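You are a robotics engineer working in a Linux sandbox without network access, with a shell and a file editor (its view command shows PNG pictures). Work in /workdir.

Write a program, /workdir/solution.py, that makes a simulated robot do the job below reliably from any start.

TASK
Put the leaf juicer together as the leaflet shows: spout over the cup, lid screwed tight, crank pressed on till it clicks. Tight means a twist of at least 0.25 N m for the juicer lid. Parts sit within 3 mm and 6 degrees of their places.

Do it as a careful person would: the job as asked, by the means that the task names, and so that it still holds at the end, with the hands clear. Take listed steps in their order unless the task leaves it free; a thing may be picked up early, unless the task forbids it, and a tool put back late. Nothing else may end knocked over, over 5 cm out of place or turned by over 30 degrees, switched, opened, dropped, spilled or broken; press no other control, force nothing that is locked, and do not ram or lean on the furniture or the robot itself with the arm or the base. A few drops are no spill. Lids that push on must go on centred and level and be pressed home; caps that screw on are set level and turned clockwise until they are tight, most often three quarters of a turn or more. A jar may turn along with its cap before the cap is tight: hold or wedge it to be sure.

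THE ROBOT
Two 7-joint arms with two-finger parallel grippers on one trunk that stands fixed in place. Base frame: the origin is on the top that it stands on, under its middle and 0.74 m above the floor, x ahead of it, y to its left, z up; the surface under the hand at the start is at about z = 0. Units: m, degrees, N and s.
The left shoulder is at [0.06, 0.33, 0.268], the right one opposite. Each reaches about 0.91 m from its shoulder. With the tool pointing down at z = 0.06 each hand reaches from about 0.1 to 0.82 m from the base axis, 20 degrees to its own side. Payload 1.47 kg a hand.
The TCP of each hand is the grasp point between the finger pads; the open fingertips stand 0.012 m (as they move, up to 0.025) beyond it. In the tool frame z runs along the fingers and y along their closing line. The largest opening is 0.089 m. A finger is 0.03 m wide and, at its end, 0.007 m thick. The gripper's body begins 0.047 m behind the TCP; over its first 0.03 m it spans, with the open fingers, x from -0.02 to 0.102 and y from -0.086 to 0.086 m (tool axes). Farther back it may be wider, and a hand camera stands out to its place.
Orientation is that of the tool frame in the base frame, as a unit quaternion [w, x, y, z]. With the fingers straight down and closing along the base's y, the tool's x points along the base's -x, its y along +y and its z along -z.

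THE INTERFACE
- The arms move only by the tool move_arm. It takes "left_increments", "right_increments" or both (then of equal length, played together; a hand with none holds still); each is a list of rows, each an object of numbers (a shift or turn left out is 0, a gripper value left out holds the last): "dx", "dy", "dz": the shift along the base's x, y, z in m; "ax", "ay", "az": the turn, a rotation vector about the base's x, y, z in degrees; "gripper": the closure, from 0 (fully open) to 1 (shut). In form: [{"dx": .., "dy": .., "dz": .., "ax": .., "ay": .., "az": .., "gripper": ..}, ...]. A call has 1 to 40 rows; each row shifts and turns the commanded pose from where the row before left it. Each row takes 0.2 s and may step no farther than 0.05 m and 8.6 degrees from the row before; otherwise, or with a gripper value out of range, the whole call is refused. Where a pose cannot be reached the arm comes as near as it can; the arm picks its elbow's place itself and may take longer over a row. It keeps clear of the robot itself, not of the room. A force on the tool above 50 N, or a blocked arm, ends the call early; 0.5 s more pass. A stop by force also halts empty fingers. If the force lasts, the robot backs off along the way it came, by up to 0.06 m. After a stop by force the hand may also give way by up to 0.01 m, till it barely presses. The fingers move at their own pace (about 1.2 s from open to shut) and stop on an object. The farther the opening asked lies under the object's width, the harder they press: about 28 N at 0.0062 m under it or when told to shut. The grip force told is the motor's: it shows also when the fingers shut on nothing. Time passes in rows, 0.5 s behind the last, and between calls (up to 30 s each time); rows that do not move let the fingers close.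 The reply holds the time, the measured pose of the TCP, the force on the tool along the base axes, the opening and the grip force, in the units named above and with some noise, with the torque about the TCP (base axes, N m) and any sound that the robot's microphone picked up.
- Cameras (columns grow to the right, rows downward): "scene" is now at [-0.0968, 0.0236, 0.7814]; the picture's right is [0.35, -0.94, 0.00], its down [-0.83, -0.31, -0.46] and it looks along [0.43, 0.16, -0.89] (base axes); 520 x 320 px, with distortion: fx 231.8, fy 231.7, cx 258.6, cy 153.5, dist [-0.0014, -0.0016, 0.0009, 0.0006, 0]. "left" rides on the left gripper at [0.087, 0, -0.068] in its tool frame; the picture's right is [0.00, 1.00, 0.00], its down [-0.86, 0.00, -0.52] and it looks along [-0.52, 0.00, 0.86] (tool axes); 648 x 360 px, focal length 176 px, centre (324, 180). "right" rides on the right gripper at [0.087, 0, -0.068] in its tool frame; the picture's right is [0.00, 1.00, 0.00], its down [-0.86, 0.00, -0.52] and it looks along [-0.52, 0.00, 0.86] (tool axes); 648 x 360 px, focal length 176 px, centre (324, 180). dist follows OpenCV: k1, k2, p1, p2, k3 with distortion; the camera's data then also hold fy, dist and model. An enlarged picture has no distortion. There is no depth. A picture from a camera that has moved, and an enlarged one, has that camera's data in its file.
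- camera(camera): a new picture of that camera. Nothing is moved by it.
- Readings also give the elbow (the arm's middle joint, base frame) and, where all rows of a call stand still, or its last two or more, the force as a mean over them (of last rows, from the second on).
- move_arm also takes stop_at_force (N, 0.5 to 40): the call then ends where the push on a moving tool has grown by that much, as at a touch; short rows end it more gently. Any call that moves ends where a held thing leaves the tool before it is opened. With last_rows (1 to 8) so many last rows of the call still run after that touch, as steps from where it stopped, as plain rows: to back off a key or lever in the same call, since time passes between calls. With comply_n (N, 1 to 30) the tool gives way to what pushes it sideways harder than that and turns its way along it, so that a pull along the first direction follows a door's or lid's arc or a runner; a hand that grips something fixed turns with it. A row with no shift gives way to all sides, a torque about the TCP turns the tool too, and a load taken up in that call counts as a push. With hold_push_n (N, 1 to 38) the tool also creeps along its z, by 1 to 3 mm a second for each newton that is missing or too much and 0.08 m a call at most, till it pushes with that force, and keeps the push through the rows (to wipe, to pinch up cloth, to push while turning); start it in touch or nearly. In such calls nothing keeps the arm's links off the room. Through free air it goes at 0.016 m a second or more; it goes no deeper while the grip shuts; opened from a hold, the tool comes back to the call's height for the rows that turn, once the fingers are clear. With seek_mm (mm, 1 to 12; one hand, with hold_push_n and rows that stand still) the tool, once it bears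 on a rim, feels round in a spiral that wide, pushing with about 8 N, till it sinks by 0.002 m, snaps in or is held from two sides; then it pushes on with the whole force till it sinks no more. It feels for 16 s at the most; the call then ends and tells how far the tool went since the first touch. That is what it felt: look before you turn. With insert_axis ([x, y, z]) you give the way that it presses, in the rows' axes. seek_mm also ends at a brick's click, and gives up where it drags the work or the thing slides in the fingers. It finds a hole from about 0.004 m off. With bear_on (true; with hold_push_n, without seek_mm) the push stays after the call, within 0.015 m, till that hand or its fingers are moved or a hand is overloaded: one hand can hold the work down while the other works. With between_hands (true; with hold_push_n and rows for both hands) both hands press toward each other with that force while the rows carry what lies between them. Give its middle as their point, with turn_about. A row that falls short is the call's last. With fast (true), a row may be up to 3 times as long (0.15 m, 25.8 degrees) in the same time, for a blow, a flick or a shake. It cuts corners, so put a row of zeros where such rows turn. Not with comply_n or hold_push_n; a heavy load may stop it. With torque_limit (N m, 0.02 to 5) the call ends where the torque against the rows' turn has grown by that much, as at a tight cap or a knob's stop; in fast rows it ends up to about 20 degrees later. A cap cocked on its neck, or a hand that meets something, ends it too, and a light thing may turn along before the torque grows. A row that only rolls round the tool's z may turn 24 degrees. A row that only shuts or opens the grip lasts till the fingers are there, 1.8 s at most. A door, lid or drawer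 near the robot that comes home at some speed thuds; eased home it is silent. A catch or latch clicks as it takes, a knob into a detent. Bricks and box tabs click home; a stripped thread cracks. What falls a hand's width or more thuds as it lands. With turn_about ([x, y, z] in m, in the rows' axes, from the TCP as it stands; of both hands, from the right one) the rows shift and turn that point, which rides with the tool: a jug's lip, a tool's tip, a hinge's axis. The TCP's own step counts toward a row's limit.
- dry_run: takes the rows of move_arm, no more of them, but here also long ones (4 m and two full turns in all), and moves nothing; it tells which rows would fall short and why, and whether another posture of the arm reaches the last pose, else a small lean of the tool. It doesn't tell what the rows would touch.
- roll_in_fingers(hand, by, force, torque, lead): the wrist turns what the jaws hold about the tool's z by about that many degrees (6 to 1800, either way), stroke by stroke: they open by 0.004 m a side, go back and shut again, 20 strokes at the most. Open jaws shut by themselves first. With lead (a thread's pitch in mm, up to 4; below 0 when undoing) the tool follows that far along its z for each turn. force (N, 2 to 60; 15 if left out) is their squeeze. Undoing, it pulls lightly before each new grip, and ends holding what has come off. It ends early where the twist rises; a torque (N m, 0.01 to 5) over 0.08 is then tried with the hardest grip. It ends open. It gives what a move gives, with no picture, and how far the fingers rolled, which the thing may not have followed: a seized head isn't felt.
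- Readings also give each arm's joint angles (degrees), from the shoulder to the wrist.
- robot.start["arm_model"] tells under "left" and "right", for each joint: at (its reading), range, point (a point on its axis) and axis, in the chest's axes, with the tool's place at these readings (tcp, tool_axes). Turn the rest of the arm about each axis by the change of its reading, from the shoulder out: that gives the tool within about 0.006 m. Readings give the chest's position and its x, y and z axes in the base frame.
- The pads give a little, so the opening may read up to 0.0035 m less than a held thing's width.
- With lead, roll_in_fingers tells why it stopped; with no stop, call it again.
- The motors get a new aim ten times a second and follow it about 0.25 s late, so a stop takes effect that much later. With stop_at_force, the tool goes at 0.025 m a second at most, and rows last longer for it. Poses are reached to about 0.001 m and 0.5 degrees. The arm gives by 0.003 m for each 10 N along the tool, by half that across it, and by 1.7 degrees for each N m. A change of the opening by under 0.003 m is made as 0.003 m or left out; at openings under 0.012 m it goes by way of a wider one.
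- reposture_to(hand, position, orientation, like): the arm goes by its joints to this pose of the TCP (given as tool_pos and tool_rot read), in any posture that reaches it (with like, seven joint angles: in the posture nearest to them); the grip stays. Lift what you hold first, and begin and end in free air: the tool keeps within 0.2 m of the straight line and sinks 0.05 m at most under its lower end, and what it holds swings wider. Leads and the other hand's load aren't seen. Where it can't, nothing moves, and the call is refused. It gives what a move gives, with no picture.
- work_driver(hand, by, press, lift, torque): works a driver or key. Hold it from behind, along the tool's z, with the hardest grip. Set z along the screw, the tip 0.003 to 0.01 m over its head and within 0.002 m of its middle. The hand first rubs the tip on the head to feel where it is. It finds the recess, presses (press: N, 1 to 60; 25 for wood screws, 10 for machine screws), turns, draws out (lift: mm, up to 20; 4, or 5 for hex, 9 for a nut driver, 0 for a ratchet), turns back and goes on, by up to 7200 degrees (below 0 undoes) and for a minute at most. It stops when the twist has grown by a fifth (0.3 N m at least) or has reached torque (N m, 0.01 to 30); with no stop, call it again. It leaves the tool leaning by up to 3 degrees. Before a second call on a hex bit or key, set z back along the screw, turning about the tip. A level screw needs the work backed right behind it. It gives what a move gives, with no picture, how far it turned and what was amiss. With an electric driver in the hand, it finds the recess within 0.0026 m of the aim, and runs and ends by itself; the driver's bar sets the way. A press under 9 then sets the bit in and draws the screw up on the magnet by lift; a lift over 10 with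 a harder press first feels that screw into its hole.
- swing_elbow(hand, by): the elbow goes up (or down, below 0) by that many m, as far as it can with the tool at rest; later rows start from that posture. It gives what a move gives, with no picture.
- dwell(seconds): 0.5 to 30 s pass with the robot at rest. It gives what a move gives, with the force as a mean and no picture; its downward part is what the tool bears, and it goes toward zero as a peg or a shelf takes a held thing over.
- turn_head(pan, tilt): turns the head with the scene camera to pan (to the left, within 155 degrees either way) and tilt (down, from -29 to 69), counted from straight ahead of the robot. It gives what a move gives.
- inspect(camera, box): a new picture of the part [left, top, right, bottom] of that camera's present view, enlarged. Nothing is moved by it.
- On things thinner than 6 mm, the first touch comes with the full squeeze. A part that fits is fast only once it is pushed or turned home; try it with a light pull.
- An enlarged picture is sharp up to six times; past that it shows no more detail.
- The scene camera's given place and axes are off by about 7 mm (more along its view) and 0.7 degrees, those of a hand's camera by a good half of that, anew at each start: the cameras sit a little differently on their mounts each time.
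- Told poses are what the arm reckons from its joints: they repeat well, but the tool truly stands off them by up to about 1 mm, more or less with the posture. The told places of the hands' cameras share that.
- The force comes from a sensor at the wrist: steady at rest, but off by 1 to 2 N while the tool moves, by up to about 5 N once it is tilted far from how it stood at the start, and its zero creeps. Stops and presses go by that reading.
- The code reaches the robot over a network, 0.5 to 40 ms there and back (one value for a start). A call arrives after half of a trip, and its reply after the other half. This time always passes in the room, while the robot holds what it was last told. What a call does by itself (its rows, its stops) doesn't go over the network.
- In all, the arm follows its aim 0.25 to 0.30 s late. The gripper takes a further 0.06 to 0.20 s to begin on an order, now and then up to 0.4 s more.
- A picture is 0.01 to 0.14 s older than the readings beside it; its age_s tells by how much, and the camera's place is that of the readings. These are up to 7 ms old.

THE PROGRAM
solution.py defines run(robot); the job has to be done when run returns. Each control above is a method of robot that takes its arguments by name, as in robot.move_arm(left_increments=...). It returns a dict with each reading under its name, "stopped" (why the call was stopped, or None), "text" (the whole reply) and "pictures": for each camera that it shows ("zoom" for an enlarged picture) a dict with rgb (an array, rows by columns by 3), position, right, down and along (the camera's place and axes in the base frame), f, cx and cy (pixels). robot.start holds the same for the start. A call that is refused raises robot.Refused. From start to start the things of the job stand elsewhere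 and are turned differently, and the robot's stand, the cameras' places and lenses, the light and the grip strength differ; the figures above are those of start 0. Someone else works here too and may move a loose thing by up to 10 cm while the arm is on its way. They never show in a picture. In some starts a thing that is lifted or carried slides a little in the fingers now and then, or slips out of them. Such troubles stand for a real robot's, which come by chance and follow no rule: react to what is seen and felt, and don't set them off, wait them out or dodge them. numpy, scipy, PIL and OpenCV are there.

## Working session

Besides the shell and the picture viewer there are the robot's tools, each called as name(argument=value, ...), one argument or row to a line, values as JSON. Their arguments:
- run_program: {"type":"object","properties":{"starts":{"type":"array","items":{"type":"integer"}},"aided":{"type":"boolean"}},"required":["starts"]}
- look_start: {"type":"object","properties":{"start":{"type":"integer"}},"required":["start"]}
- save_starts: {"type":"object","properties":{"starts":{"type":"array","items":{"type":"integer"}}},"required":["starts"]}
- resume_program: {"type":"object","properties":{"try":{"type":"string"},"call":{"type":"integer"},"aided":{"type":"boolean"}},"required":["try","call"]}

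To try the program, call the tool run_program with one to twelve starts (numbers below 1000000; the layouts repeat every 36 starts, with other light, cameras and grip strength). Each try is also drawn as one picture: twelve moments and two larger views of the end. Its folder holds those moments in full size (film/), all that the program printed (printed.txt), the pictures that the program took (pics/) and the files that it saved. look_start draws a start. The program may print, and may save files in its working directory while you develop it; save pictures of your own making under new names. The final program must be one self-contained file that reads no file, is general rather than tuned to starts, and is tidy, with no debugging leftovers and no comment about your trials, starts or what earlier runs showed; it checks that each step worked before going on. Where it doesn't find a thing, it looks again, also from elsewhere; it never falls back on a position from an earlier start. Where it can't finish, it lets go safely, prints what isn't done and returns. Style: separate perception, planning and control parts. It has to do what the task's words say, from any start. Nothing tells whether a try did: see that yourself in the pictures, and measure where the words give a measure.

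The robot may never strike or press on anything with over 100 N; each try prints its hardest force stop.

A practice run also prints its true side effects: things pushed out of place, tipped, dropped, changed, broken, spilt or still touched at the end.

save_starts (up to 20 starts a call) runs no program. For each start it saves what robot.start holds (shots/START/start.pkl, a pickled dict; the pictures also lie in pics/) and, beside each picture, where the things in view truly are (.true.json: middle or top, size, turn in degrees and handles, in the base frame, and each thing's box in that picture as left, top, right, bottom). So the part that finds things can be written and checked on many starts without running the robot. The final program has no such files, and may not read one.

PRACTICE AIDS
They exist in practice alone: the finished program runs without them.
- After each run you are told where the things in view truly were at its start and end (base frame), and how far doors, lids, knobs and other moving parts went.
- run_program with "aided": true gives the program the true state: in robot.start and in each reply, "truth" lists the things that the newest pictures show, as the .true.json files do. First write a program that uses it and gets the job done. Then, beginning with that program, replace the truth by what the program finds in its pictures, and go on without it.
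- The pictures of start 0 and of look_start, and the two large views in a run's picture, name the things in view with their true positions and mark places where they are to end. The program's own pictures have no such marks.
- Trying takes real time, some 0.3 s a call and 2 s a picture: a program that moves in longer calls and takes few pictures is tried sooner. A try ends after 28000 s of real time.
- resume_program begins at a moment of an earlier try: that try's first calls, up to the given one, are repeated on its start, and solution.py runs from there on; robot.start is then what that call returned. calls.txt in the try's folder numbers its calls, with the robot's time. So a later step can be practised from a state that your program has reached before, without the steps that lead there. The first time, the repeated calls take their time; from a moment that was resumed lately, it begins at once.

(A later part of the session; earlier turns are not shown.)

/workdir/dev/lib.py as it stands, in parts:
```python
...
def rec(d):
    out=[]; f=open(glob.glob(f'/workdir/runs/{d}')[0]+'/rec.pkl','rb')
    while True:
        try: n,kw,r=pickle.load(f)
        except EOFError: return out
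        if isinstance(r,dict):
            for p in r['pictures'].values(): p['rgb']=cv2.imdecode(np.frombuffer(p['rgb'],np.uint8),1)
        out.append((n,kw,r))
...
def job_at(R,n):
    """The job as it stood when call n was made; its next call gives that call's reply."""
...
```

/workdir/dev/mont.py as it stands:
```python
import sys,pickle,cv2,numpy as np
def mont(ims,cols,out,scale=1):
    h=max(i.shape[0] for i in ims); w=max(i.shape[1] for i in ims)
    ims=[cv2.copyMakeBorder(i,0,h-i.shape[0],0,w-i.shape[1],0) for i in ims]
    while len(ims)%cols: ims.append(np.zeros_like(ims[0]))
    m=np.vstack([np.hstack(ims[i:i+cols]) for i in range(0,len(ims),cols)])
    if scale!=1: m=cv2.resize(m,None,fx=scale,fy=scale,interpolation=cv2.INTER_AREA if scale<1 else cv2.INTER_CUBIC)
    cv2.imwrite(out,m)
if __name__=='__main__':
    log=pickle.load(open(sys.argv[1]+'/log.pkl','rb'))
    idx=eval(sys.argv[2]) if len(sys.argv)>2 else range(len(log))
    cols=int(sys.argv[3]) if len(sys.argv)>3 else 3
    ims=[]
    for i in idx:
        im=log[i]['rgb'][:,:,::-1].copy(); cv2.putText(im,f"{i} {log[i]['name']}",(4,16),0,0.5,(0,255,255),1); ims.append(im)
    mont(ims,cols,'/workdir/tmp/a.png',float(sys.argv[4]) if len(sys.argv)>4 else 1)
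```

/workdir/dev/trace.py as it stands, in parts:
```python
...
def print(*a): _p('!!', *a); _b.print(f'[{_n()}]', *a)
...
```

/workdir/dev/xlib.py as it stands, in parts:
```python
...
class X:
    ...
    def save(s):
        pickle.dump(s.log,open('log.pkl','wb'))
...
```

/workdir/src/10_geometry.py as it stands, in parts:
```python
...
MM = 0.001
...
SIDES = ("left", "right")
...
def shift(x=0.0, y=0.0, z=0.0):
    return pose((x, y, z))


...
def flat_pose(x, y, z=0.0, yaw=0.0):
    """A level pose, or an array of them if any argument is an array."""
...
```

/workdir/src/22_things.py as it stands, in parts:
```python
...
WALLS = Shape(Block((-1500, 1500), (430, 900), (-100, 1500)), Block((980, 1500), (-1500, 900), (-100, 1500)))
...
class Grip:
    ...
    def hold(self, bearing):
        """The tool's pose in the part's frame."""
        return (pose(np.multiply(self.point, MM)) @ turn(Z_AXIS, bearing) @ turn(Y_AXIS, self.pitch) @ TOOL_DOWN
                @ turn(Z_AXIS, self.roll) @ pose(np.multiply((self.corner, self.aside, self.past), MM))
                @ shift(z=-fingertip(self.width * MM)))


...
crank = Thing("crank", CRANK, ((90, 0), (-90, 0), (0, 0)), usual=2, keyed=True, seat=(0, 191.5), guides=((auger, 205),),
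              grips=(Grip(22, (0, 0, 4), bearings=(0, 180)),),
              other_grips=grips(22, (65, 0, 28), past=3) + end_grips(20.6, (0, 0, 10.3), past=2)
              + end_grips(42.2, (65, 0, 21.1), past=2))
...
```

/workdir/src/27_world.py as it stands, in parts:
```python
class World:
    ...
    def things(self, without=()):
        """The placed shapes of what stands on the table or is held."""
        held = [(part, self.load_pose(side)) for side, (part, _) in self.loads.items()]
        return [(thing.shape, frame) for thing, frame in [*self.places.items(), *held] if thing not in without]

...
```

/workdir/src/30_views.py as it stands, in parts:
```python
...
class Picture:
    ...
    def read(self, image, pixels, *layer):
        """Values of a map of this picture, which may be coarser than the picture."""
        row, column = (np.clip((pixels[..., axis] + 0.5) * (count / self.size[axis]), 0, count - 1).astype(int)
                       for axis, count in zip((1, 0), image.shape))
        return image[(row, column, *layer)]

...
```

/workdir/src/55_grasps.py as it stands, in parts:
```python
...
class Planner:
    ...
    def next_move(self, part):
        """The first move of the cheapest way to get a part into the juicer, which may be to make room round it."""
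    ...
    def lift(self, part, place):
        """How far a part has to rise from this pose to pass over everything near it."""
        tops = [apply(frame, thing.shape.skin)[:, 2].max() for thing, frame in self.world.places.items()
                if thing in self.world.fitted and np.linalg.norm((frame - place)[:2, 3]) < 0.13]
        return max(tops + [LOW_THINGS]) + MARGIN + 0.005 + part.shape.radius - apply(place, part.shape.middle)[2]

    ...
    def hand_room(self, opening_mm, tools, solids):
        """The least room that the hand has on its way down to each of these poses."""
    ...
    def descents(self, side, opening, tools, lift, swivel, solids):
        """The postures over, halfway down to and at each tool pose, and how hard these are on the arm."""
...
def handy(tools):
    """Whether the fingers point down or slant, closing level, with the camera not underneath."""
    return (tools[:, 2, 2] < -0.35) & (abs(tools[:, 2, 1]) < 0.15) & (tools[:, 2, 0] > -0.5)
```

```bash
cd /workdir; python3 -c "
from PIL import Image
ims=[Image.open('runs/040_start96/pics/%s.png'%n).convert('RGB') for n in ['523_zoom','544_zoom','543_right','497_zoom']]
print([i.size for i in ims])
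W=Image.new('RGB',(1300,900))
for k,i in enumerate(ims):
    i.thumbnail((648,450)); W.paste(i,((k%2)*650,(k//2)*450))
W.save('tmp/m.png')"; cat dev/lib.py; cat dev/rec.py; ls tmp/*.py
```

```text
[(648, 360), (648, 360), (648, 360), (648, 360)]
import os; os.environ["OPENBLAS_NUM_THREADS"]="1"
import sys,pickle,glob,json,os,time
for _f in sorted(glob.glob('/workdir/src/*.py')): exec(compile(open(_f).read(),_f,'exec'))
sys.path.insert(0,'/workdir/dev')
from mont import mont
np.set_printoptions(precision=2,suppress=True,linewidth=170)
def shot(s):
    st=pickle.load(open(f'/workdir/shots/{s}/start.pkl','rb')); tr={}
    for f in glob.glob(f'/workdir/shots/{s}/**/*.true.json',recursive=True):
        for t in json.load(open(f))['things']: tr[t['name']]=t
    return st,tr
def rec(d):
    out=[]; f=open(glob.glob(f'/workdir/runs/{d}')[0]+'/rec.pkl','rb')
    while True:
        try: n,kw,r=pickle.load(f)
        except EOFError: return out
        if isinstance(r,dict):
            for p in r['pictures'].values(): p['rgb']=cv2.imdecode(np.frombuffer(p['rgb'],np.uint8),1)
        out.append((n,kw,r))
def toolpose(st,h): return pose(st[h+'_tool_pos'],Rotation.from_quat(st[h+'_tool_rot'],scalar_first=True).as_matrix())
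def campose(p): return pose(p['position'],Rotation.from_matrix(np.column_stack([p['right'],p['down'],p['along']])).as_matrix())
def overlay(v,items,scale=2,crop=None,sp=4,hide=True):
    im=cv2.resize(v.picture.rgb.astype(np.uint8)[:,:,::-1],None,fx=scale,fy=scale,interpolation=cv2.INTER_CUBIC); al=[]
    for sh,fr in items:
        P,T=sh.visible_edges(apply(inverse(fr),v.eye),sp*v.pixel_size(fr[:3,3])); P=apply(fr,P)
        uv=(v.project(P)+0.5)*scale-0.5; al.append(uv)
        ok=v.picture.shows(uv/scale)
        if hide: ok&=range_to(v.screens,v.eye,unit(P-v.eye))>np.linalg.norm(P-v.eye,axis=1)
        for u in uv[ok]: cv2.circle(im,(int(u[0]*16),int(u[1]*16)),12,(255,255,0),-1,cv2.LINE_AA,4)
    if crop:
        uv=np.vstack(al); lo=np.maximum(uv.min(0)-crop,0).astype(int); hi=(uv.max(0)+crop).astype(int); im=im[lo[1]:hi[1],lo[0]:hi[0]]
    return im
NAMES={'juice cup':cup,'foam sieve':sieve,'spouted bowl':bowl,'strainer basket':basket,'seal ring':ring,'juicer auger':auger,'juicer lid':lid,'juicer crank':crank,'juicer leaflet':leaflet}
CEN={cup:(0,0,26),sieve:(0,0,12),bowl:(16,0,35),basket:(0,0,30.5),ring:(0,0,5),auger:(0,0,52.5),lid:(0,0,21.5),crank:(32.5,0,21)}
def truepose(t):
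    th=NAMES[t['name']]
    if th is leaflet: return flat_pose(*t['centre'][:2],0,t['yaw'])@shift(0,-0.09,0)@turn(X_AXIS,-27.8)
    return flat_pose(*t['centre'],t['yaw'])@turn(X_AXIS,t['tilt'])@pose(-np.array(CEN[th])*MM)
cv2.setNumThreads(1)

THINGS={t.name:t for t in (leaflet,base,*PARTS)}
class Fake:
    class Refused(Exception): pass
    def __init__(s,R,n=1): s.R=R; s.n=n; s.start=R[0][2]; s.stop=None
    def __getattr__(s,name):
        def call(**kw):
            if s.stop is not None and s.n>=s.stop: raise StopIteration
            if name=='dwell' and s.R[s.n][0]!='dwell': return s.last
            c,k,r=s.R[s.n]; assert c==name,(s.n,c,name); s.n+=1
            if isinstance(r,str): raise s.Refused(r)
            return r
        return call
def job_at(R,n):
    """The job as it stood when call n was made; its next call gives that call's reply."""
    f=Fake(R,n); j=Job(f); w=j.world; st=R[n][2]['state']
    f.last=next(R[i][2] for i in range(n-1,-1,-1) if isinstance(R[i][2],dict) and 'left_tool_pos' in R[i][2]); w.read(f.last)
    w.table=st['table']; w.places.update({THINGS[k]:F for k,F in st['places'].items()}); w.fitted+=[THINGS[k] for k in st['fitted']]
    w.loads.update({h:(THINGS[k],F) for h,(k,F) in st['loads'].items()}); j.eyes.head=st['head']
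    w.ways.update({THINGS[k]:v for k,v in st.get('ways',{}).items()})
    w.trails.update({THINGS[k]:v for k,v in st.get('trails',{}).items()})
    for c,d in st['lenses'].items(): vars(j.eyes.lenses[c]).update(d)
    return j
def view_at(R,n):
    j=job_at(R,n); c=R[n][1]['camera']; return j,j.eyes.view_of(c,list(R[n][2]['pictures'].values())[0])
def replay(R,stop):
    f=Fake(R); f.stop=stop; j=Job(f)
    try:
        j.calibrate(); j.find_furniture(); j.find_juicer()
        for p in PARTS: j.add(p)
    except StopIteration: pass
    except RuntimeError: pass
    f.stop=None
    return j


# ---- development recorder ----
import pickle as _pickle, time as _time
_job_run = run
class _Rec:
    def __init__(s, robot):
        s._r = robot; s.start = robot.start; s.Refused = robot.Refused
        s._f = open('rec.pkl', 'wb'); s._put('start', {}, robot.start)
    def _put(s, name, kw, r):
        if isinstance(r, dict):
            r = dict(r)
            j = _J.get('job')
            if j is not None and name in ('camera', 'inspect', 'reposture_to', 'move_arm'):
                w = j.world
                r['state'] = dict(table=w.table, places={t.name: F.copy() for t, F in w.places.items()}, fitted=[t.name for t in w.fitted], trails={t.name: p for t, p in w.trails.items()}, ways={t.name: list(v) for t, v in w.ways.items()},
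                                  loads={h: (t.name, F) for h, (t, F) in w.loads.items()}, head=j.eyes.head,
                                  lenses={c: dict(vars(l)) for c, l in j.eyes.lenses.items()})
            r['pictures'] = {c: {**p, 'rgb': cv2.imencode('.png', np.asarray(p['rgb']))[1].tobytes()} for c, p in (r.get('pictures') or {}).items()}
        _pickle.dump((name, kw, r), s._f); s._f.flush()
    def __getattr__(s, name):
        def call(**kw):
            try: r = getattr(s._r, name)(**kw)
            except s.Refused as e:
                s._put(name, kw, str(e)); _J['n'] = _n() + 1; print('   [refused]', name, str(e)[:300]); raise
            s._put(name, kw, r); return r
        return call
def run(robot):
    t0 = _time.process_time()
    _job_run(_Rec(robot))
    print('cpu', round(_time.process_time() - t0, 1))
_wrap(Job, '__init__', lambda s, a, k, r, t: _J.update(job=s))
tmp/au.py
tmp/b.py
tmp/c1.py
tmp/c2.py
tmp/col.py
tmp/d1.py
tmp/d2.py
tmp/d22.py
tmp/d3.py
tmp/d4.py
tmp/d5.py
tmp/d6.py
tmp/d7.py
tmp/d8.py
tmp/d9.py
tmp/dropplan.py
tmp/e.py
tmp/e1.py
tmp/e2.py
tmp/e3.py
tmp/e4.py
tmp/e5.py
tmp/e6.py
tmp/e7.py
tmp/f1.py
tmp/f1b.py
tmp/f2.py
tmp/f3.py
tmp/f4.py
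tmp/f5.py
tmp/f6.py
tmp/f7.py
tmp/ft.py
tmp/g.py
tmp/g2.py
tmp/g3.py
tmp/g4.py
tmp/gz.py
tmp/gz_a.py
tmp/id.py
tmp/idrep.py
tmp/idset.py
tmp/idtest.py
tmp/j2.py
tmp/k.py
tmp/k2.py
tmp/knock.py
tmp/land.py
tmp/lf.py
tmp/m75.py
tmp/mem.py
tmp/mk.py
tmp/mksamples.py
tmp/nw.py
tmp/nw2.py
tmp/o.py
tmp/o2.py
tmp/o3.py
tmp/o4.py
tmp/off.py
tmp/p38.py
tmp/plan.py
tmp/prof.py
tmp/q.py
tmp/q2.py
tmp/rank.py
tmp/seat.py
tmp/sheet.py
tmp/shv.py
tmp/sight.py
tmp/sl2.py
tmp/sl3.py
tmp/slips.py
tmp/spd.py
tmp/spout.py
tmp/tilts.py
tmp/tumb.py
tmp/u.py
tmp/why.py
```

View /workdir/tmp/m.png

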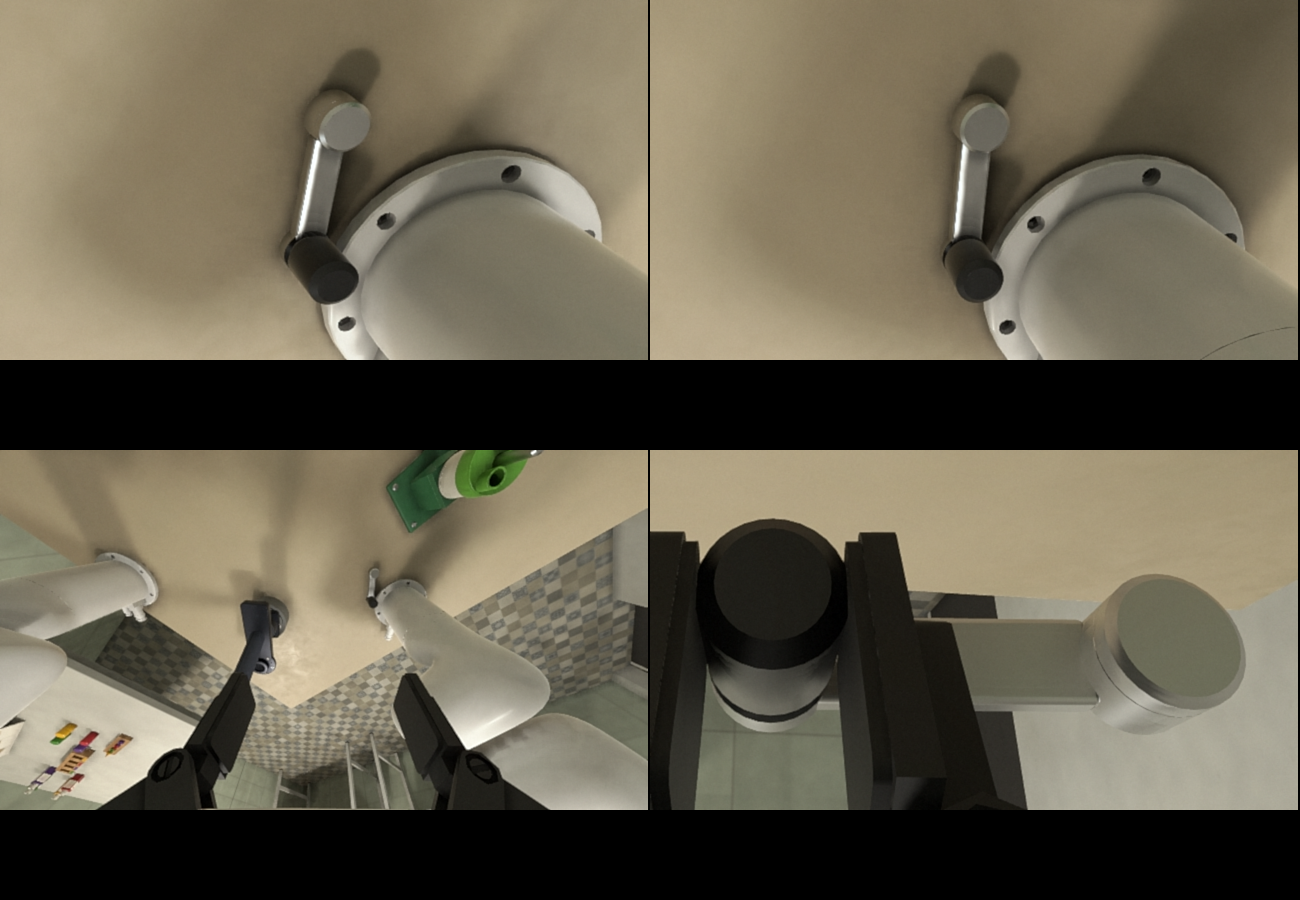

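```bash
cd /workdir; cat src/27_world.py src/25_arm.py
```

```text
class World:
    """What is known so far of the robot and of the things round it."""

    def __init__(self, start):
        chest = pose(start["chest position"], np.transpose(start["chest axes"]))
        self.arms = {side: Arm(start["arm_model"][side], chest) for side in SIDES}
        self.postures, self.tools, self.openings = {}, {}, {}
        self.table = None
        self.places = {}    # poses of the things that stand somewhere
        self.fitted = []    # the parts that are in the juicer
        self.loads = {}     # for a hand that holds a part: the part and its pose in the tool's frame
        self.ways = {thing: thing.rest_poses[:thing.usual] for thing in (base, *PARTS)}   # how each may lie now
        self.trails = {}    # where the parts were last that have got away and not been in a hand since
        self.read(start)
        self.tracks = {side: collections.deque([self.postures[side]], 8) for side in SIDES}   # how each arm came here

    def read(self, reply):
        for side in SIDES:
            rotation = Rotation.from_quat(np.roll(reply[f"{side}_tool_rot"], -1)).as_matrix()
            self.tools[side] = pose(reply[f"{side}_tool_pos"], rotation)
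            self.postures[side] = np.radians(reply[f"{side}_joint angles"])
            self.openings[side] = reply[f"{side}_opening"]

    def load_pose(self, side):
        return self.tools[side] @ self.loads[side][1]

    def unload(self, side):
        """Notes that a part has left the fingers where they are. Gives the part."""
        part = self.loads[side][0]
        self.places[part] = self.load_pose(side)
        del self.loads[side]
        return part

    def seat(self, part):
        return self.places[base] @ part.seat_pose

    def middle(self, thing):
        return apply(self.places[thing], thing.shape.middle)

    def changed_near(self, part, before):
        """Whether a part or anything near it lies otherwise than at these earlier places."""
        return any(thing not in before or length(apply(frame - before[thing], thing.shape.skin)).max() > 8 * MM
                   for thing, frame in self.places.items() if length(self.middle(thing) - self.middle(part)) < 0.2)

    def loose_parts(self):
        held = [part for part, _ in self.loads.values()]
        return [part for part in SEARCH_ORDER if part not in self.fitted + held]

    def lose(self, part):
        """Notes that a part may now lie anywhere and any way up."""
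        if part in self.places:
            self.trails[part] = self.places.pop(part)[:3, 3]
        self.ways[part] = part.rest_poses

    def things(self, without=()):
        """The placed shapes of what stands on the table or is held."""
        held = [(part, self.load_pose(side)) for side, (part, _) in self.loads.items()]
        return [(thing.shape, frame) for thing, frame in [*self.places.items(), *held] if thing not in without]

    def stands(self, foot=ARM_FOOT):
        """The placed shapes of those parts of the robot that never move."""
        return [(MAST, np.eye(4))] + [(foot, arm.foot) for arm in self.arms.values()]

    def keep_outs(self):
        """The stands with the space round them into which the robot won't take a hand."""
        return self.stands(ARM_KEEP_OUT)

    def body(self, side):
        """The placed shapes of an arm and its hand."""
        arm = self.arms[side]
        return [(Shape(Balls(arm.balls(self.postures[side][None])[0], arm.ball_radii)), np.eye(4)),
                (gripper(round(self.openings[side] / MM)), self.tools[side])]

    def robot_shapes(self):
        return self.stands() + self.body("left") + self.body("right")

    def on_table(self, points, margin):
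        return (abs(apply(inverse(self.table), points)[:, :2]) < TABLE_HALF - margin).all(1)

    def table_points(self, spacing, margin, z=0.0):
        spans = [np.arange(margin - half, half - margin, spacing) for half in TABLE_HALF]
        return apply(self.table, grid(*spans, [z]))


def room_at(points, solids):
    """How far points lie from the nearest of these placed shapes."""
    return np.min([shape.gap(frame, points) for shape, frame in solids], axis=0)


class Arm:
    """One arm's chain of joints. Postures are rows of seven angles in radians."""

    def __init__(self, model, chest):
        points = apply(chest, model["point"])
        self.axes = unit(np.array(model["axis"])) @ chest[:3, :3].T
        self.home = chest @ pose(model["tcp"], Rotation.from_matrix(np.transpose(model["tool_axes"])).as_matrix())
        for joint, angle in enumerate(model["at"]):
            undo = pose(points[joint]) @ turn(self.axes[joint], -angle) @ pose(-points[joint])
            points[joint:], self.home = apply(undo, points[joint:]), undo @ self.home
            self.axes[joint:] = self.axes[joint:] @ undo[:3, :3].T
        self.points, self.shoulder = points, points[1]
        self.foot = shift(*self.shoulder[:2])
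        self.handed, self.outward = np.sign(self.axes[0, 2]), np.sign(self.shoulder[1])
        self.roll_turn = np.sign(self.axes[6] @ self.home[:3, 2]) * np.eye(7)[6]   # rolls the tool about its z
        self.limits = np.radians(model["range"]).T
        self.skews = np.cross(np.eye(3), self.axes[:, None])
        balls = [(link, self.shoulder + np.multiply(place, (MM, self.handed * MM, MM)), radius * MM)
                 for link, start, end, radius in ARM_RODS
                 for place in np.linspace(start, end, int(np.linalg.norm(np.subtract(end, start)) / 40) + 2)]
        self.ball_links, self.ball_centres, self.ball_radii = map(np.array, zip(*balls))

    def links(self, postures):
        """How each link has moved from where it is when the arm stands straight up."""
        moved = np.tile(np.eye(4), (len(postures), 8, 1, 1))
        angles = postures[:, :, None, None]
        spins = np.eye(3) + np.sin(angles) * self.skews + (1 - np.cos(angles)) * (self.skews @ self.skews)
        moved[:, 1:, :3, :3] = spins
        moved[:, 1:, :3, 3] = self.points - (spins @ self.points[..., None])[..., 0]
        for joint in range(1, 7):
            moved[:, joint + 1] = moved[:, joint] @ moved[:, joint + 1]
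        return moved

    def tools(self, postures):
        return self.links(postures)[:, 7] @ self.home

    def balls(self, postures, in_hand=np.empty((0, 3))):
        """Where the centres of the balls that fill the arm are, followed by some points of the tool's frame."""
        moved = self.links(postures)
        in_arm = [apply(moved[:, link], self.ball_centres[self.ball_links == link]) for link in range(2, 8)]
        return np.concatenate([*in_arm, apply(moved[:, 7] @ self.home, in_hand)], 1)

    def solve(self, targets, postures, rounds=8, locked=()):
        """Postures that put the tool on the targets with the least turning, and whether each does."""
        for _ in range(rounds):
            moved = self.links(postures)
            tools, spins = moved[:, 7] @ self.home, moved[:, :7, :3, :3]
            axes = (spins @ self.axes[..., None])[..., 0]
            levers = tools[:, None, :3, 3] - moved[:, :7, :3, 3] - (spins @ self.points[..., None])[..., 0]
            effects = np.concatenate([np.cross(axes, levers), 0.3 * axes], 2)
            effects[:, list(locked)] = 0
            twists = Rotation.from_matrix(targets[:, :3, :3] @ tools[:, :3, :3].transpose(0, 2, 1)).as_rotvec()
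            errors = np.c_[targets[:, :3, 3] - tools[:, :3, 3], 0.3 * twists]
            damped = effects.transpose(0, 2, 1) @ effects + 1e-4 * np.eye(6)
            steps = (effects @ np.linalg.solve(damped, errors[..., None]))[..., 0]
            postures = postures + steps / np.maximum(1, abs(steps).max(1, keepdims=True) / 0.5)
        return postures, np.linalg.norm(errors, axis=1) < 0.5 * MM

    def postures(self, targets, swivel):
        """Elbow-up postures for the targets, with the upper arm rolled by this angle."""
        away = targets[:, :3, 3] - 0.25 * targets[:, :3, 2] - self.shoulder
        seeds = np.tile(np.radians([0, 0, swivel, 110, 0, 70, 0]), (len(targets), 1))
        seeds[:, 0] = self.handed * np.arctan2(away[:, 1], away[:, 0]) - 0.7 * seeds[:, 2]
        roll = self.tools(seeds)[:, :3, :3].transpose(0, 2, 1) @ targets[:, :3, :3]
        seeds += np.arctan2(roll[:, 1, 0] - roll[:, 0, 1], roll[:, 0, 0] + roll[:, 1, 1])[:, None] * self.roll_turn
        postures, solved = self.solve(targets, seeds, 16, locked=[2])
        return np.radians(wrap(np.degrees(postures))), solved

    def past_mast(self, postures):
        """Whether the hand has swung inward as far as the mast, or farther."""
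        x, y = (self.tools(postures)[:, :2, 3] - self.shoulder[:2]).T
        return np.degrees(np.arctan2(self.outward * y, x)) < -95

    def slack(self, postures):
        """How many degrees the nearest joint stop is away."""
        return np.degrees(np.minimum(postures - self.limits[0], self.limits[1] - postures)).min(-1)
```

```bash
cd /workdir; cat src/20_models.py src/22_things.py | cut -c1-160
```

```text
# ======================================================================================
# Models: the robot's body, the furniture and the juicer's parts (sizes in mm)
# ======================================================================================

WIDEST = 0.0888
TOOL_DOWN = turn(Y_AXIS, 180)
CAMERA_MOUNT = shift(0.087, 0, -0.068) @ turn(Y_AXIS, -31.13) @ turn(Z_AXIS, 90)
ARM_FOOT = Shape(Lathe([(0, 0), (64, 0), (64, 14), (0, 14)]), Lathe([(0, 14), (50, 14), (50, 320), (0, 320)]),
                 Block((-105, 0), (-25, 25), (10, 60)))
ARM_KEEP_OUT = Shape(Lathe([(0, 0), (75, 0), (75, 125), (0, 125)]), Lathe([(0, 125), (67, 125), (67, 320), (0, 320)]),
                     Block((-105, 0), (-25, 25), (10, 60)))
MAST = Shape(Lathe([(0, 0), (50, 0), (50, 88), (0, 88)]), Block((-110, 73), (-26, 26), (88, 107)),
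             Balls(np.linspace((0, 0, 0.11), (-0.14, 0, 0.66), 30), np.full(30, 0.02)))

# Rods that fill out the right arm when it stands straight up: link, both ends measured from the
# shoulder, radius. The left arm is its mirror image.
ARM_RODS = (
    (2, (0, 82, 0), (0, 82, 50), 52),
    (2, (0, 70, 80), (0, 0, 130), 50),
    (2, (0, 0, 130), (0, 0, 190), 48),
    (3, (0, 0, 190), (52, -20, 293), 50),
    (4, (52, 55, 293), (-25, 50, 380), 48),
    (4, (-25, 30, 400), (-25, 0, 450), 46),
    (5, (-25, 0, 450), (-25, 0, 540), 44),
    (5, (-25, 30, 570), (-25, 50, 636), 40),
    (6, (-25, -15, 636), (-101, 0, 636), 42),
    (6, (-101, 0, 610), (-101, 0, 690), 42),
    (7, (-101, 0, 715), (-101, 0, 730), 47),
)


def fingertip(opening):
    """How far the fingertips stand beyond the tool's centre point at this opening."""
    return np.sqrt(0.055 ** 2 - (opening / 2 - 0.0089) ** 2) - 0.03004


@functools.cache
def gripper(opening_mm):
    """The hand with its camera, in the tool's frame."""
    half, tip = opening_mm / 2, fingertip(opening_mm * MM) / MM
    fingers = [Block((-width, width), (side * inner, side * outer), span) for side in (1, -1)
               for width, inner, outer, span in ((16, half, half + 7, (tip - 41, tip)),
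                                                 (9.5, half + 7, half + 14, (tip - 42, tip - 9)),
                                                 (16, half + 3, half + 22, (tip - 62, tip - 36)),
                                                 (8, half + 15, 60 + 0.64 * half, (-88, tip - 52)))]
    return Shape(*fingers, Block((-28, 28), (-53, 53), (-100, -46)), Block((-38, 38), (-50, 50), (-150, -100)),
                 Block((-59, -30), (-17, 17), (-119, -82)), Block((35, 80), (-6, 6), (-126, -85)),
                 Block((74, 111), (-15, 15), (-99, -63)))


def hand_balls(opening):
    """Centres and radii of balls that wrap the hand, in the tool's frame."""
    half, tip = opening / MM / 2, fingertip(opening) / MM
    pairs = [(0, half + 6, tip - 15, 22), (0, half + 14, tip - 46, 26),
             (0, 0.64 * half + 36, -62, 30), (0, 22, -80, 42)]
    balls = np.array([(x, side * y, z, radius) for x, y, z, radius in pairs for side in (1, -1)]
                     + [(0, 0, -125, 54), (92, 0, -81, 29), (58, 0, -105, 26), (-44, 0, -100, 26)]) * MM
    return balls[:, :3], balls[:, 3]


def finger_outline(opening):
    """The fingers' edges that the hand's own camera sees against the background."""
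    tip, runs = fingertip(opening) / MM, []
    for side in (1, -1):
        for run in ([(16.7, 7.05, -4), (16.7, 7.05, -9)], [(9.4, 13.75, -16), (9.4, 13.75, -34)],
                    [(13, 3.5, 1.3), (13, 6.5, 1.3)], [(9, 0, -2.2), (-9, 0, -2.2)],
                    [(-13.9, 0.15, -7), (-13.9, 0.15, -34)]):
            runs.append([(x, side * (opening / MM / 2 + y), tip + z) for x, y, z in run])
    return Shape(lines=Lines(*runs), clear=True)


def square(half, z):
    return [(half, half, z), (-half, half, z), (-half, -half, z), (half, -half, z), (half, half, z)]


BASE = Shape(
    Block((-60, 116), (-50, 50), (2.2, 9), "pine", "xy"), Block((-57, 113), (-47, 47), (0, 12), "pine"),
    Block((-27, 27), (-27, 27), (12, 78), "pine"),
    *[Block(x, y, (78, 90), "pine")
      for side in ((19, 27), (-19, -27)) for x, y in ((side, (-27, 27)), ((-27, 27), side))],
    Lathe([(30.8, 12), (30.8, 15.6), (27.05, 15.6), (27.05, 12)], "pine", at=(66.7, 0)),
    *[Lathe([(4.5, 12), (2.9, 14.8), (0, 14.8)], "steel", at=(x, y), creases=[1])
      for x in (-48, 104) for y in (-38, 38)],
    lines=Lines(square(27, 90), square(19, 90), square(19, 78), square(27, 12),
                *[[(x, y, 12), (x, y, 90)] for x in (-27, 27) for y in (-27, 27)]))
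CUP = Shape(Lathe([(0, 0), (26, 0), (26, 52), (24.2, 52), (24.6, 2.4), (0, 2.4)], "glass"), clear=True)
SIEVE = Shape(Lathe([(0, 0), (20.2, 0), (22.2, 2.8), (22.2, 3.2), (0, 3.2)], "steel", creases=[1, 2]),
              Lathe([(22.2, 3.2), (22.2, 14), (26.75, 14), (26.75, 24), (23.6, 24), (19.5, 20), (19.5, 3.2)], "orange",
                    creases=range(1, 7)))
BOWL_BODY = Shape(Lathe([(0, 13.5), (26, 13.5), (26, 70), (23.75, 70), (22.5, 68.7), (22.5, 18.4), (0, 18.4)], "white"),
                  Block((-17.85, 17.85), (-17.85, 17.85), (0, 13.5), "white", "xyz"))
SPOUT = Shape(Block((24, 58.2), (-7, 7), (14.5, 16.5), "white"),
              *[Block((24, 58.2), y, (14.5, 25.7), "white", "xy") for y in ((5.2, 7), (-5.2, -7))])
BOWL = Shape(*BOWL_BODY.solids, *SPOUT.solids)
BASKET = Shape(Lathe([(0, 0), (19.8, 0), (21.8, 2), (21.8, 50.5), (21.8, 61), (20.25, 61)], "steel"),
               Lathe([(20.25, 61), (19, 59.7), (19, 2.7), (0, 2.7)], "dim", creases=[1, 2]))
RING = Shape(Lathe([(26, 0), (26, 9.8), (22.75, 9.8), (22.75, 0), (26, 0)], "red"))
AUGER = Shape(Lathe([(0, 0), (15, 0), (17.6, 2.1), (17.6, 50), (13.6, 50), (13.6, 55.4), (0, 55.4)], "brown",
                    creases=[1, 2, 5]),
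              Lathe([(6, 55.4), (6, 103.1), (4.2, 105), (0, 105)], "steel"))
LID = Shape(Lathe([(26.7, 22.5), (26.7, 0), (30.2, 0), (30.2, 25.5), (7, 25.5), (7, 22.5), (26.7, 22.5)], "lime"),
            Lathe([(9.2, 25.5), (9.2, 42.8), (7.4, 42.8), (7.4, 25.5)], "lime", at=(-19.2, 0), creases=[0, 1, 2]))
CRANK = Shape(Lathe([(6.6, 15), (6.6, 0), (11, 0), (11, 19), (9.5, 20.6), (0, 20.6)], "steel", creases=[1, 2, 3, 4]),
              Block((8, 57), (-7.4, 7.4), (0.2, 5.8), "steel", "x"),
              Lathe([(0, 0), (11, 0), (11, 7.3), (0, 7.3)], "steel", at=(65, 0)),
              Lathe([(8.2, 7.3), (11, 12.9), (11, 39.2), (8, 42.2), (0, 42.2)], "black", at=(65, 0)))

# The table's frame lies in the middle of its top, with y toward the wall behind it.
TABLE_HALF = np.array([0.70, 0.43])
TABLE = Shape(lines=Lines([(700, 430, 0), (-700, 430, 0), (-700, -430, 0), (700, -430, 0), (700, 430, 0)]), clear=True)
SURROUNDINGS = Shape(*[Block((side * 700, side * 9000), (-9000, 9000), (-1, 0)) for side in (1, -1)],
                     *[Block((-9000, 9000), (side * 430, side * 9000), (-1, 0)) for side in (1, -1)])
WALLS = Shape(Block((-1500, 1500), (430, 900), (-100, 1500)), Block((980, 1500), (-1500, 900), (-100, 1500)))
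LEAFLET = Shape(Block((-210, 210), (0, 3), (0, 300), "paper", "xz"), Block((75, 195), (-1, 0), (12, 85), "pine", "xz"),
                Block((-195, -115), (-1, 0), (200, 240), "pine"),
                Block((-210, 210), (3, 165), (90, 140)), Block((-210, 210), (3, 90), (45, 225)))
UNDER_LEAFLET = Shape(Block((-225, 225), (12, 165), (0, 300)))


@dataclasses.dataclass(frozen=True)
class Grip:
    """A way to hold a part, in mm and degrees."""

    width: float
    point: tuple           # where the fingers aim, in the part's frame
    pitch: float = 0       # angle of the fingers to the part's -z
    roll: float = 0        # turn of the hand about the fingers
    past: float = 0        # how far the fingertips go beyond the point
    aside: float = 0       # how far the hand stands off the point along its closing line
    corner: float = 0      # and along its x, so that slanting fingers hold with their lower corners
    spare: float = 16      # how much wider the fingers come on
    bearings: tuple = tuple(range(0, 360, 15))

    @property
    def coming(self):
        return self.width + self.spare

    @property
    def leaving(self):
        return self.width + min(self.spare, 12)

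    def hold(self, bearing):
        """The tool's pose in the part's frame."""
        return (pose(np.multiply(self.point, MM)) @ turn(Z_AXIS, bearing) @ turn(Y_AXIS, self.pitch) @ TOOL_DOWN
                @ turn(Z_AXIS, self.roll) @ pose(np.multiply((self.corner, self.aside, self.past), MM))
                @ shift(z=-fingertip(self.width * MM)))


UPRIGHT = (0, 25, -25)
ALL_ROUND = (*UPRIGHT, 45, -45, 65, -65, 90, -90, 115, -115, 135, -135, 155, -155, 180)


def grips(width, point, pitches=ALL_ROUND, past=0, **options):
    """Ways to take a round part across. The more they come from the side, the farther they go past its axis."""
    return tuple(Grip(width, point, pitch, past=past * abs(math.sin(math.radians(pitch))), **options)
                 for pitch in pitches)


def end_grips(width, point, **options):
    """Ways to take a lying part by its two ends."""
    return tuple(Grip(width, point, 90, roll, **options) for roll in (90, -90))


@dataclasses.dataclass(eq=False, repr=False)
class Thing:
    name: str
    shape: Shape
    rests: tuple = ((0, 0),)   # tilt and roll of each way it can lie on the table
    usual: int = 1             # how many of the first rests are usual ones
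    plain: bool = False        # whether it looks the same all round its z
    keyed: bool = False        # whether it fits only when turned like the base
    grips: tuple = ()          # those from which it can be fitted
    other_grips: tuple = ()    # those that only serve to put it elsewhere or to turn it over
    seat: tuple = (0, 0)       # x and z in the base's frame at which it comes to rest when put in
    guides: tuple = ()         # the things that it slides over or into, with the z at which it meets each

    def rest_poses(self):
        tipped = [turn(X_AXIS, tilt) @ turn(Z_AXIS, roll) for tilt, roll in self.rests]
        return [shift(z=-apply(frame, self.shape.skin)[:, 2].min()) @ frame for frame in tipped]

    def rests_at(self, frame):
        """Whether this pose is one in which it lies freely on the table."""
        return any((abs(frame[2] - rest[2]) < (0.01, 0.01, 0.01, MM)).all() for rest in self.rest_poses)

    def askew_by(self, frame):
        """The least angle between this pose and one in which it lies freely on the table."""
        rests = np.array(self.rest_poses)
        if self.plain:
            return abs(tilt_of(rests) - tilt_of(frame)).min()
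        return np.degrees(np.arccos(min(1, (rests[:, 2, :3] @ frame[2, :3]).max())))

    @property
    def seat_pose(self):
        return shift(self.seat[0] * MM, 0, self.seat[1] * MM)


ANY_WAY_UP = ((0, 0), (90, 0), (180, 0))
leaflet = Thing("leaflet", LEAFLET, rests=((-27.8, 0),))
base = Thing("base", BASE)
cup = Thing("cup", CUP, ANY_WAY_UP, plain=True, seat=(66.7, 12), guides=((base, 15.6),),
            grips=grips(52, (0, 0, 30), UPRIGHT),
            other_grips=grips(52, (0, 0, 28), past=8) + end_grips(52, (0, 0, 26), past=6))
sieve = Thing("sieve", SIEVE, ANY_WAY_UP, plain=True, seat=(66.7, 50), guides=((base, 64),),
              grips=grips(53.5, (0, 0, 15), UPRIGHT),
              other_grips=grips(53.5, (0, 0, 15), (45, -45, 90, -90), past=6) + grips(44.4, (0, 0, 11), ALL_ROUND[-5:]))
bowl = Thing("bowl", BOWL, ((0, 0), (90, -20), (90, 90), (90, 200), (180, 0)), keyed=True,
             seat=(0, 78), guides=((base, 90),),
             grips=grips(52, (0, 0, 46), UPRIGHT, bearings=tuple(range(90, 271, 15))),
             other_grips=grips(52, (0, 0, 49), past=7) + grips(52, (0, 0, 34), ALL_ROUND[-7:], past=7))
basket = Thing("basket", BASKET, ANY_WAY_UP, plain=True, seat=(0, 97), guides=((bowl, 148),),
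               grips=(Grip(43.6, (0, 0, 52)), *grips(43.6, (0, 0, 48), UPRIGHT[1:])),
               other_grips=grips(43.6, (0, 0, 31), past=8) + end_grips(61, (0, 0, 30.5), past=4))
ring = Thing("seal ring", RING, plain=True, seat=(0, 148), guides=((basket, 158),),
             grips=tuple(Grip(8.5, (0, 0, 5.5), aside=aside, spare=10.5) for aside in (21.5, -21.5)),
             other_grips=tuple(Grip(8.5, (0, 0, 2.5), pitch, aside=aside, corner=math.copysign(15, pitch), spare=10.5)
                               for pitch in (45, 25, -25) for aside in (21.5, -21.5)))
auger = Thing("auger", AUGER, ((0, 0), (90, 0)), plain=True, seat=(0, 99.5), guides=((basket, 158),),
              grips=grips(12, (0, 0, 76), UPRIGHT),
              other_grips=grips(12, (0, 0, 80), ALL_ROUND[3:], past=5) + grips(35.2, (0, 0, 30), past=5))
lid = Thing("lid", LID, ((0, 0), (157, -90), (90, 90)), seat=(0, 144), guides=((auger, 205), (ring, 158), (bowl, 148)),
            grips=(Grip(60.4, (0, 0, 9)),),
            other_grips=grips(60.4, (0, 0, 12), past=6) + grips(18.4, (-19.2, 0, 30), UPRIGHT[:1]))
crank = Thing("crank", CRANK, ((90, 0), (-90, 0), (0, 0)), usual=2, keyed=True, seat=(0, 191.5), guides=((auger, 205),),
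              grips=(Grip(22, (0, 0, 4), bearings=(0, 180)),),
              other_grips=grips(22, (65, 0, 28), past=3) + end_grips(20.6, (0, 0, 10.3), past=2)
              + end_grips(42.2, (65, 0, 21.1), past=2))
HUB_PRESS = Grip(0, (0, 0, 20.6), past=-4, spare=0)
SHUT_FINGERS = Grip(0, (0, 0, 0), spare=0)
PARTS = (cup, sieve, bowl, basket, ring, auger, lid, crank)
SEARCH_ORDER = (lid, sieve, ring, auger, bowl, cup, basket, crank)   # those that could pass for others come last
```

```bash
cd /workdir; ls runs | grep -E "start(24|60|96)$"; sed -n 1,60p tmp/dropplan.py | cut -c1-200
```

```text
023_start24
029_start24
033_start60
040_start96
exec(open('/workdir/tmp/plan.py').read().split('def simulate')[0])
def case(seed):
    rng=np.random.default_rng(seed)
    while True:
        s=int(rng.integers(36)); w=world_for(s)
        if w is None: continue
        part=PARTS[rng.integers(8)]
        if part not in w.places: continue
        src=w.middle(part); del w.places[part]
        for p in PARTS[:PARTS.index(part)]: w.places[p]=w.places[base]@p.seat_pose; w.fitted.append(p)
        rest=part.rest_poses[rng.integers(len(part.rest_poses))]
        at=src+(w.places[base][:3,3]-src)*rng.uniform(0,1)**2; ang=rng.uniform(0,6.283); d=np.array([np.cos(ang),np.sin(ang),0])
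        F=flat_pose(*at[:2],0,rng.uniform(0,360))@pose(-apply(rest,part.shape.middle)*(1,1,0))@rest
        solids=w.things()+w.stands()+[(WALLS,w.table)]
        free=lambda F: room_at(apply(F,part.shape.skin),solids).min()>0.001
        if not free(F): continue
        hit=False
        for k in range(int(rng.exponential(0.1)/0.004)):
            G=pose(0.004*d)@F
            if not free(G): hit=True; break
            F=G
        if hit: F=pose(-d*rng.exponential(0.008))@F
        if not w.on_table(apply(F,part.shape.middle)[None],0.01)[0] or not free(F): continue
        w.places[part]=F
        names=[t.name for t in w.places if t is not part]+['mast','lfoot','rfoot','wall']
        gaps=[sh.gap(f,apply(F,part.shape.skin)).min() for sh,f in w.things(without=[part])+w.stands()+[(WALLS,w.table)]]
        return s,w,part,sorted(zip(np.round(np.multiply(gaps,1000)).astype(int).tolist(),names))[:2]
if __name__=='__main__':
  for seed in eval(sys.argv[1]):
    s,w,part,near=case(seed); A=Airspace(w); P=Planner(w,A); t0=time.time()
    try:
        m=P.next_move(part); f=m.first; r=f'DRAG {m.side} {(m.drop.tool-m.pick.tool)[:2,3]} {m.cost:.1f}' if m.grip is SHUT_FINGERS else f'{"pass " if m.giver else ""}{f.side} p{f.grip.pitch} r{f.grip
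    except Trouble: r='FAIL'
    print(seed,s,part.name,'tilt',round(tilt_of(w.places[part])),w.middle(part)[:2],near,r,f'{time.time()-t0:.1f}s',flush=True)
```

```bash
cd /workdir; cat tmp/plan.py | cut -c1-220 | head -30; cat > tmp/c96.py <<'E'
exec(open('/workdir/dev/lib.py').read())
R=rec('033_start60')
n=max(i for i,(a,b,r) in enumerate(R) if isinstance(r,dict) and 'state' in r and 'crank' not in r['state']['fitted'] and 'lid' in r['state']['fitted'] and not r['state']['loads'])
j=job_at(R,n); w=j.world; print(w.places[base][:3,3], w.fitted and [t.name for t in w.fitted])
w.places[crank]=flat_pose(0.099,-0.249,0,-173)@shift(-0.0325)
P=j.planner; place=w.places[crank]; print(place[:3,3], [a.shoulder for a in w.arms.values()])
for g in crank.grips+crank.other_grips[:3]:
  for b in g.bearings[::max(1,len(g.bearings)//8)]:
    T=(place@g.hold(b))[None]
    if not handy(T)[0]: continue
    solids=w.things(without=[crank])+[(WALLS,w.table)]
    room=P.hand_room(g.coming,T,solids)[0]
    print(g.point,g.pitch,b,'room',round(room*1000,1),[ (s,np.round([P.descents(s,g.coming*MM,T,P.lift(crank,place),sw,solids)[1][0] for sw in (0,35,-35,70,-70)],1)) for s in SIDES])
try:
    m=P.next_move(crank); print(m.side,m.grip,m.cost)
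except Trouble as e: print(e)
E
python3 tmp/c96.py | cut -c1-250
```

```text
exec(open('/workdir/dev/lib.py').read())
rooms=pickle.load(open('tmp/rooms.pkl','rb'))
def world_for(s):
    st,tr=shot(s); w=World(st); F,LF,B=rooms.get(s+36,rooms[s])
    if s==0: LF=None; B=rooms[0][2]
    if s in (18,30,34): return None
    if s==5: B=rooms[5][2]; LF=rooms[5][1]
    w.table=F; w.places[leaflet]=truepose(tr['juicer leaflet']) if 'juicer leaflet' in tr else LF; w.places[base]=B
    for n,t in tr.items():
        if 'leaflet' not in n: w.places[NAMES[n]]=truepose(t)
    return w
def simulate(s,verbose=False):
    w=world_for(s)
    if w is None: return
    A=Airspace(w); P=Planner(w,A); log=[]; t0=time.time()
    class L:
        def __call__(self,c,hand=None,like=None,**k):
            w.postures[hand]=np.radians(like); w.tools[hand]=w.arms[hand].tools(w.postures[hand][None])[0]; legs.append(hand[0]); return {'stopped':None}
    M=Motion(L(),w,A); M.check_loads=lambda:None
    for part in PARTS:
        if part not in w.places: log.append(part.name+'?'); w.places[part]=w.places[base]@part.seat_pose; w.fitted.append(part); continue
        for k in range(8):
            legs=[]
            try:
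                m=P.next_move(part); w.openings[m.side]=WIDEST
                try: M.travel(m.side,m.pick.postures,m.drop.postures)
                except NoWay: P.spoilt.append((m.side,m.pick.tool)); log.append('noway'); continue
                w.loads[m.side]=(part,inverse(m.hold)); del w.places[part]; w.openings[m.side]=m.grip.width*MM
                M.travel(m.side,m.drop.postures); del w.loads[m.side]; w.places[part]=m.target
                log.append(f"{part.name[:3]}{'' if m.seats else '*%d'%m.grip.pitch}:{''.join(legs)} {m.pick.cost:.1f}/{m.drop.cost:.1f}")
[ 0.29 -0.31  0.  ] ['cup', 'sieve', 'bowl', 'basket', 'seal ring', 'auger', 'lid']
[ 0.13 -0.25  0.  ] [array([0.06, 0.33, 0.27]), array([ 0.06, -0.33,  0.27])]
(0, 0, 4) 0 0 room -17.1 [('left', array([inf, inf, inf, inf, inf])), ('right', array([inf, inf, inf, inf, inf]))]
(0, 0, 4) 0 180 room -17.1 [('left', array([inf, inf, inf, inf, inf])), ('right', array([inf, inf, inf, inf, inf]))]
(65, 0, 28) 0 0 room -44.1 [('left', array([inf, inf, inf, inf, inf])), ('right', array([inf, inf, inf, inf, inf]))]
(65, 0, 28) 0 45 room -41.1 [('left', array([inf, inf, inf, inf, inf])), ('right', array([inf, inf, inf, inf, inf]))]
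(65, 0, 28) 0 90 room -46.9 [('left', array([inf, inf, inf, inf, inf])), ('right', array([inf, inf, inf, inf, inf]))]
(65, 0, 28) 0 135 room -51.4 [('left', array([inf, inf, inf, inf, inf])), ('right', array([inf, inf, inf, inf, inf]))]
(65, 0, 28) 0 180 room -44.1 [('left', array([inf, inf, inf, inf, inf])), ('right', array([inf, inf, inf, inf, inf]))]
(65, 0, 28) 0 225 room -39.5 [('left', array([inf, inf, inf, inf, inf])), ('right', array([inf, inf, inf, inf, inf]))]
(65, 0, 28) 0 270 room -53.9 [('left', array([inf, inf, inf, inf, inf])), ('right', array([inf, inf, inf, inf, inf]))]
(65, 0, 28) 0 315 room -51.4 [('left', array([inf, inf, inf, inf, inf])), ('right', array([inf, inf, inf, inf, inf]))]
(65, 0, 28) 25 0 room -53.6 [('left', array([inf, inf, inf, inf, inf])), ('right', array([inf, inf, inf, inf, inf]))]
(65, 0, 28) 25 45 room -61.4 [('left', array([inf, inf, inf, inf, inf])), ('right', array([inf, inf, inf, inf, inf]))]
(65, 0, 28) 25 90 room -60.4 [('left', array([inf, inf, inf, inf, inf])), ('right', array([inf, inf, inf, inf, inf]))]
(65, 0, 28) 25 135 room -53.6 [('left', array([inf, inf, inf, inf, inf])), ('right', array([inf, inf, inf, inf, inf]))]
(65, 0, 28) 25 180 room -44.0 [('left', array([inf, inf, inf, inf, inf])), ('right', array([inf, inf, inf, inf, inf]))]
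(65, 0, 28) 25 225 room -39.2 [('left', array([inf, inf, inf, inf, inf])), ('right', array([inf, inf, inf, inf, inf]))]
(65, 0, 28) 25 270 room -45.0 [('left', array([inf, inf, inf, inf, inf])), ('right', array([inf, inf, inf, inf, inf]))]
(65, 0, 28) 25 315 room -27.2 [('left', array([inf, inf, inf, inf, inf])), ('right', array([inf, inf, inf, inf, inf]))]
(65, 0, 28) -25 0 room -44.0 [('left', array([inf, inf, inf, inf, inf])), ('right', array([inf, inf, inf, inf, inf]))]
(65, 0, 28) -25 45 room -22.1 [('left', array([inf, inf, inf, inf, inf])), ('right', array([inf, inf, inf, inf, inf]))]
(65, 0, 28) -25 90 room -13.8 [('left', array([inf, inf, inf, inf, inf])), ('right', array([inf, inf, inf, inf, inf]))]
(65, 0, 28) -25 135 room -27.2 [('left', array([inf, inf, inf, inf, inf])), ('right', array([inf, inf, inf, inf, inf]))]
(65, 0, 28) -25 180 room -53.6 [('left', array([inf, inf, inf, inf, inf])), ('right', array([inf, inf, inf, inf, inf]))]
(65, 0, 28) -25 225 room -61.4 [('left', array([inf, inf, inf, inf, inf])), ('right', array([inf, inf, inf, inf, inf]))]
(65, 0, 28) -25 270 room -60.4 [('left', array([inf, inf, inf, inf, inf])), ('right', array([inf, inf, inf, inf, inf]))]
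(65, 0, 28) -25 315 room -53.6 [('left', array([inf, inf, inf, inf, inf])), ('right', array([inf, inf, inf, inf, inf]))]
neither hand can bring the crank to its place
```

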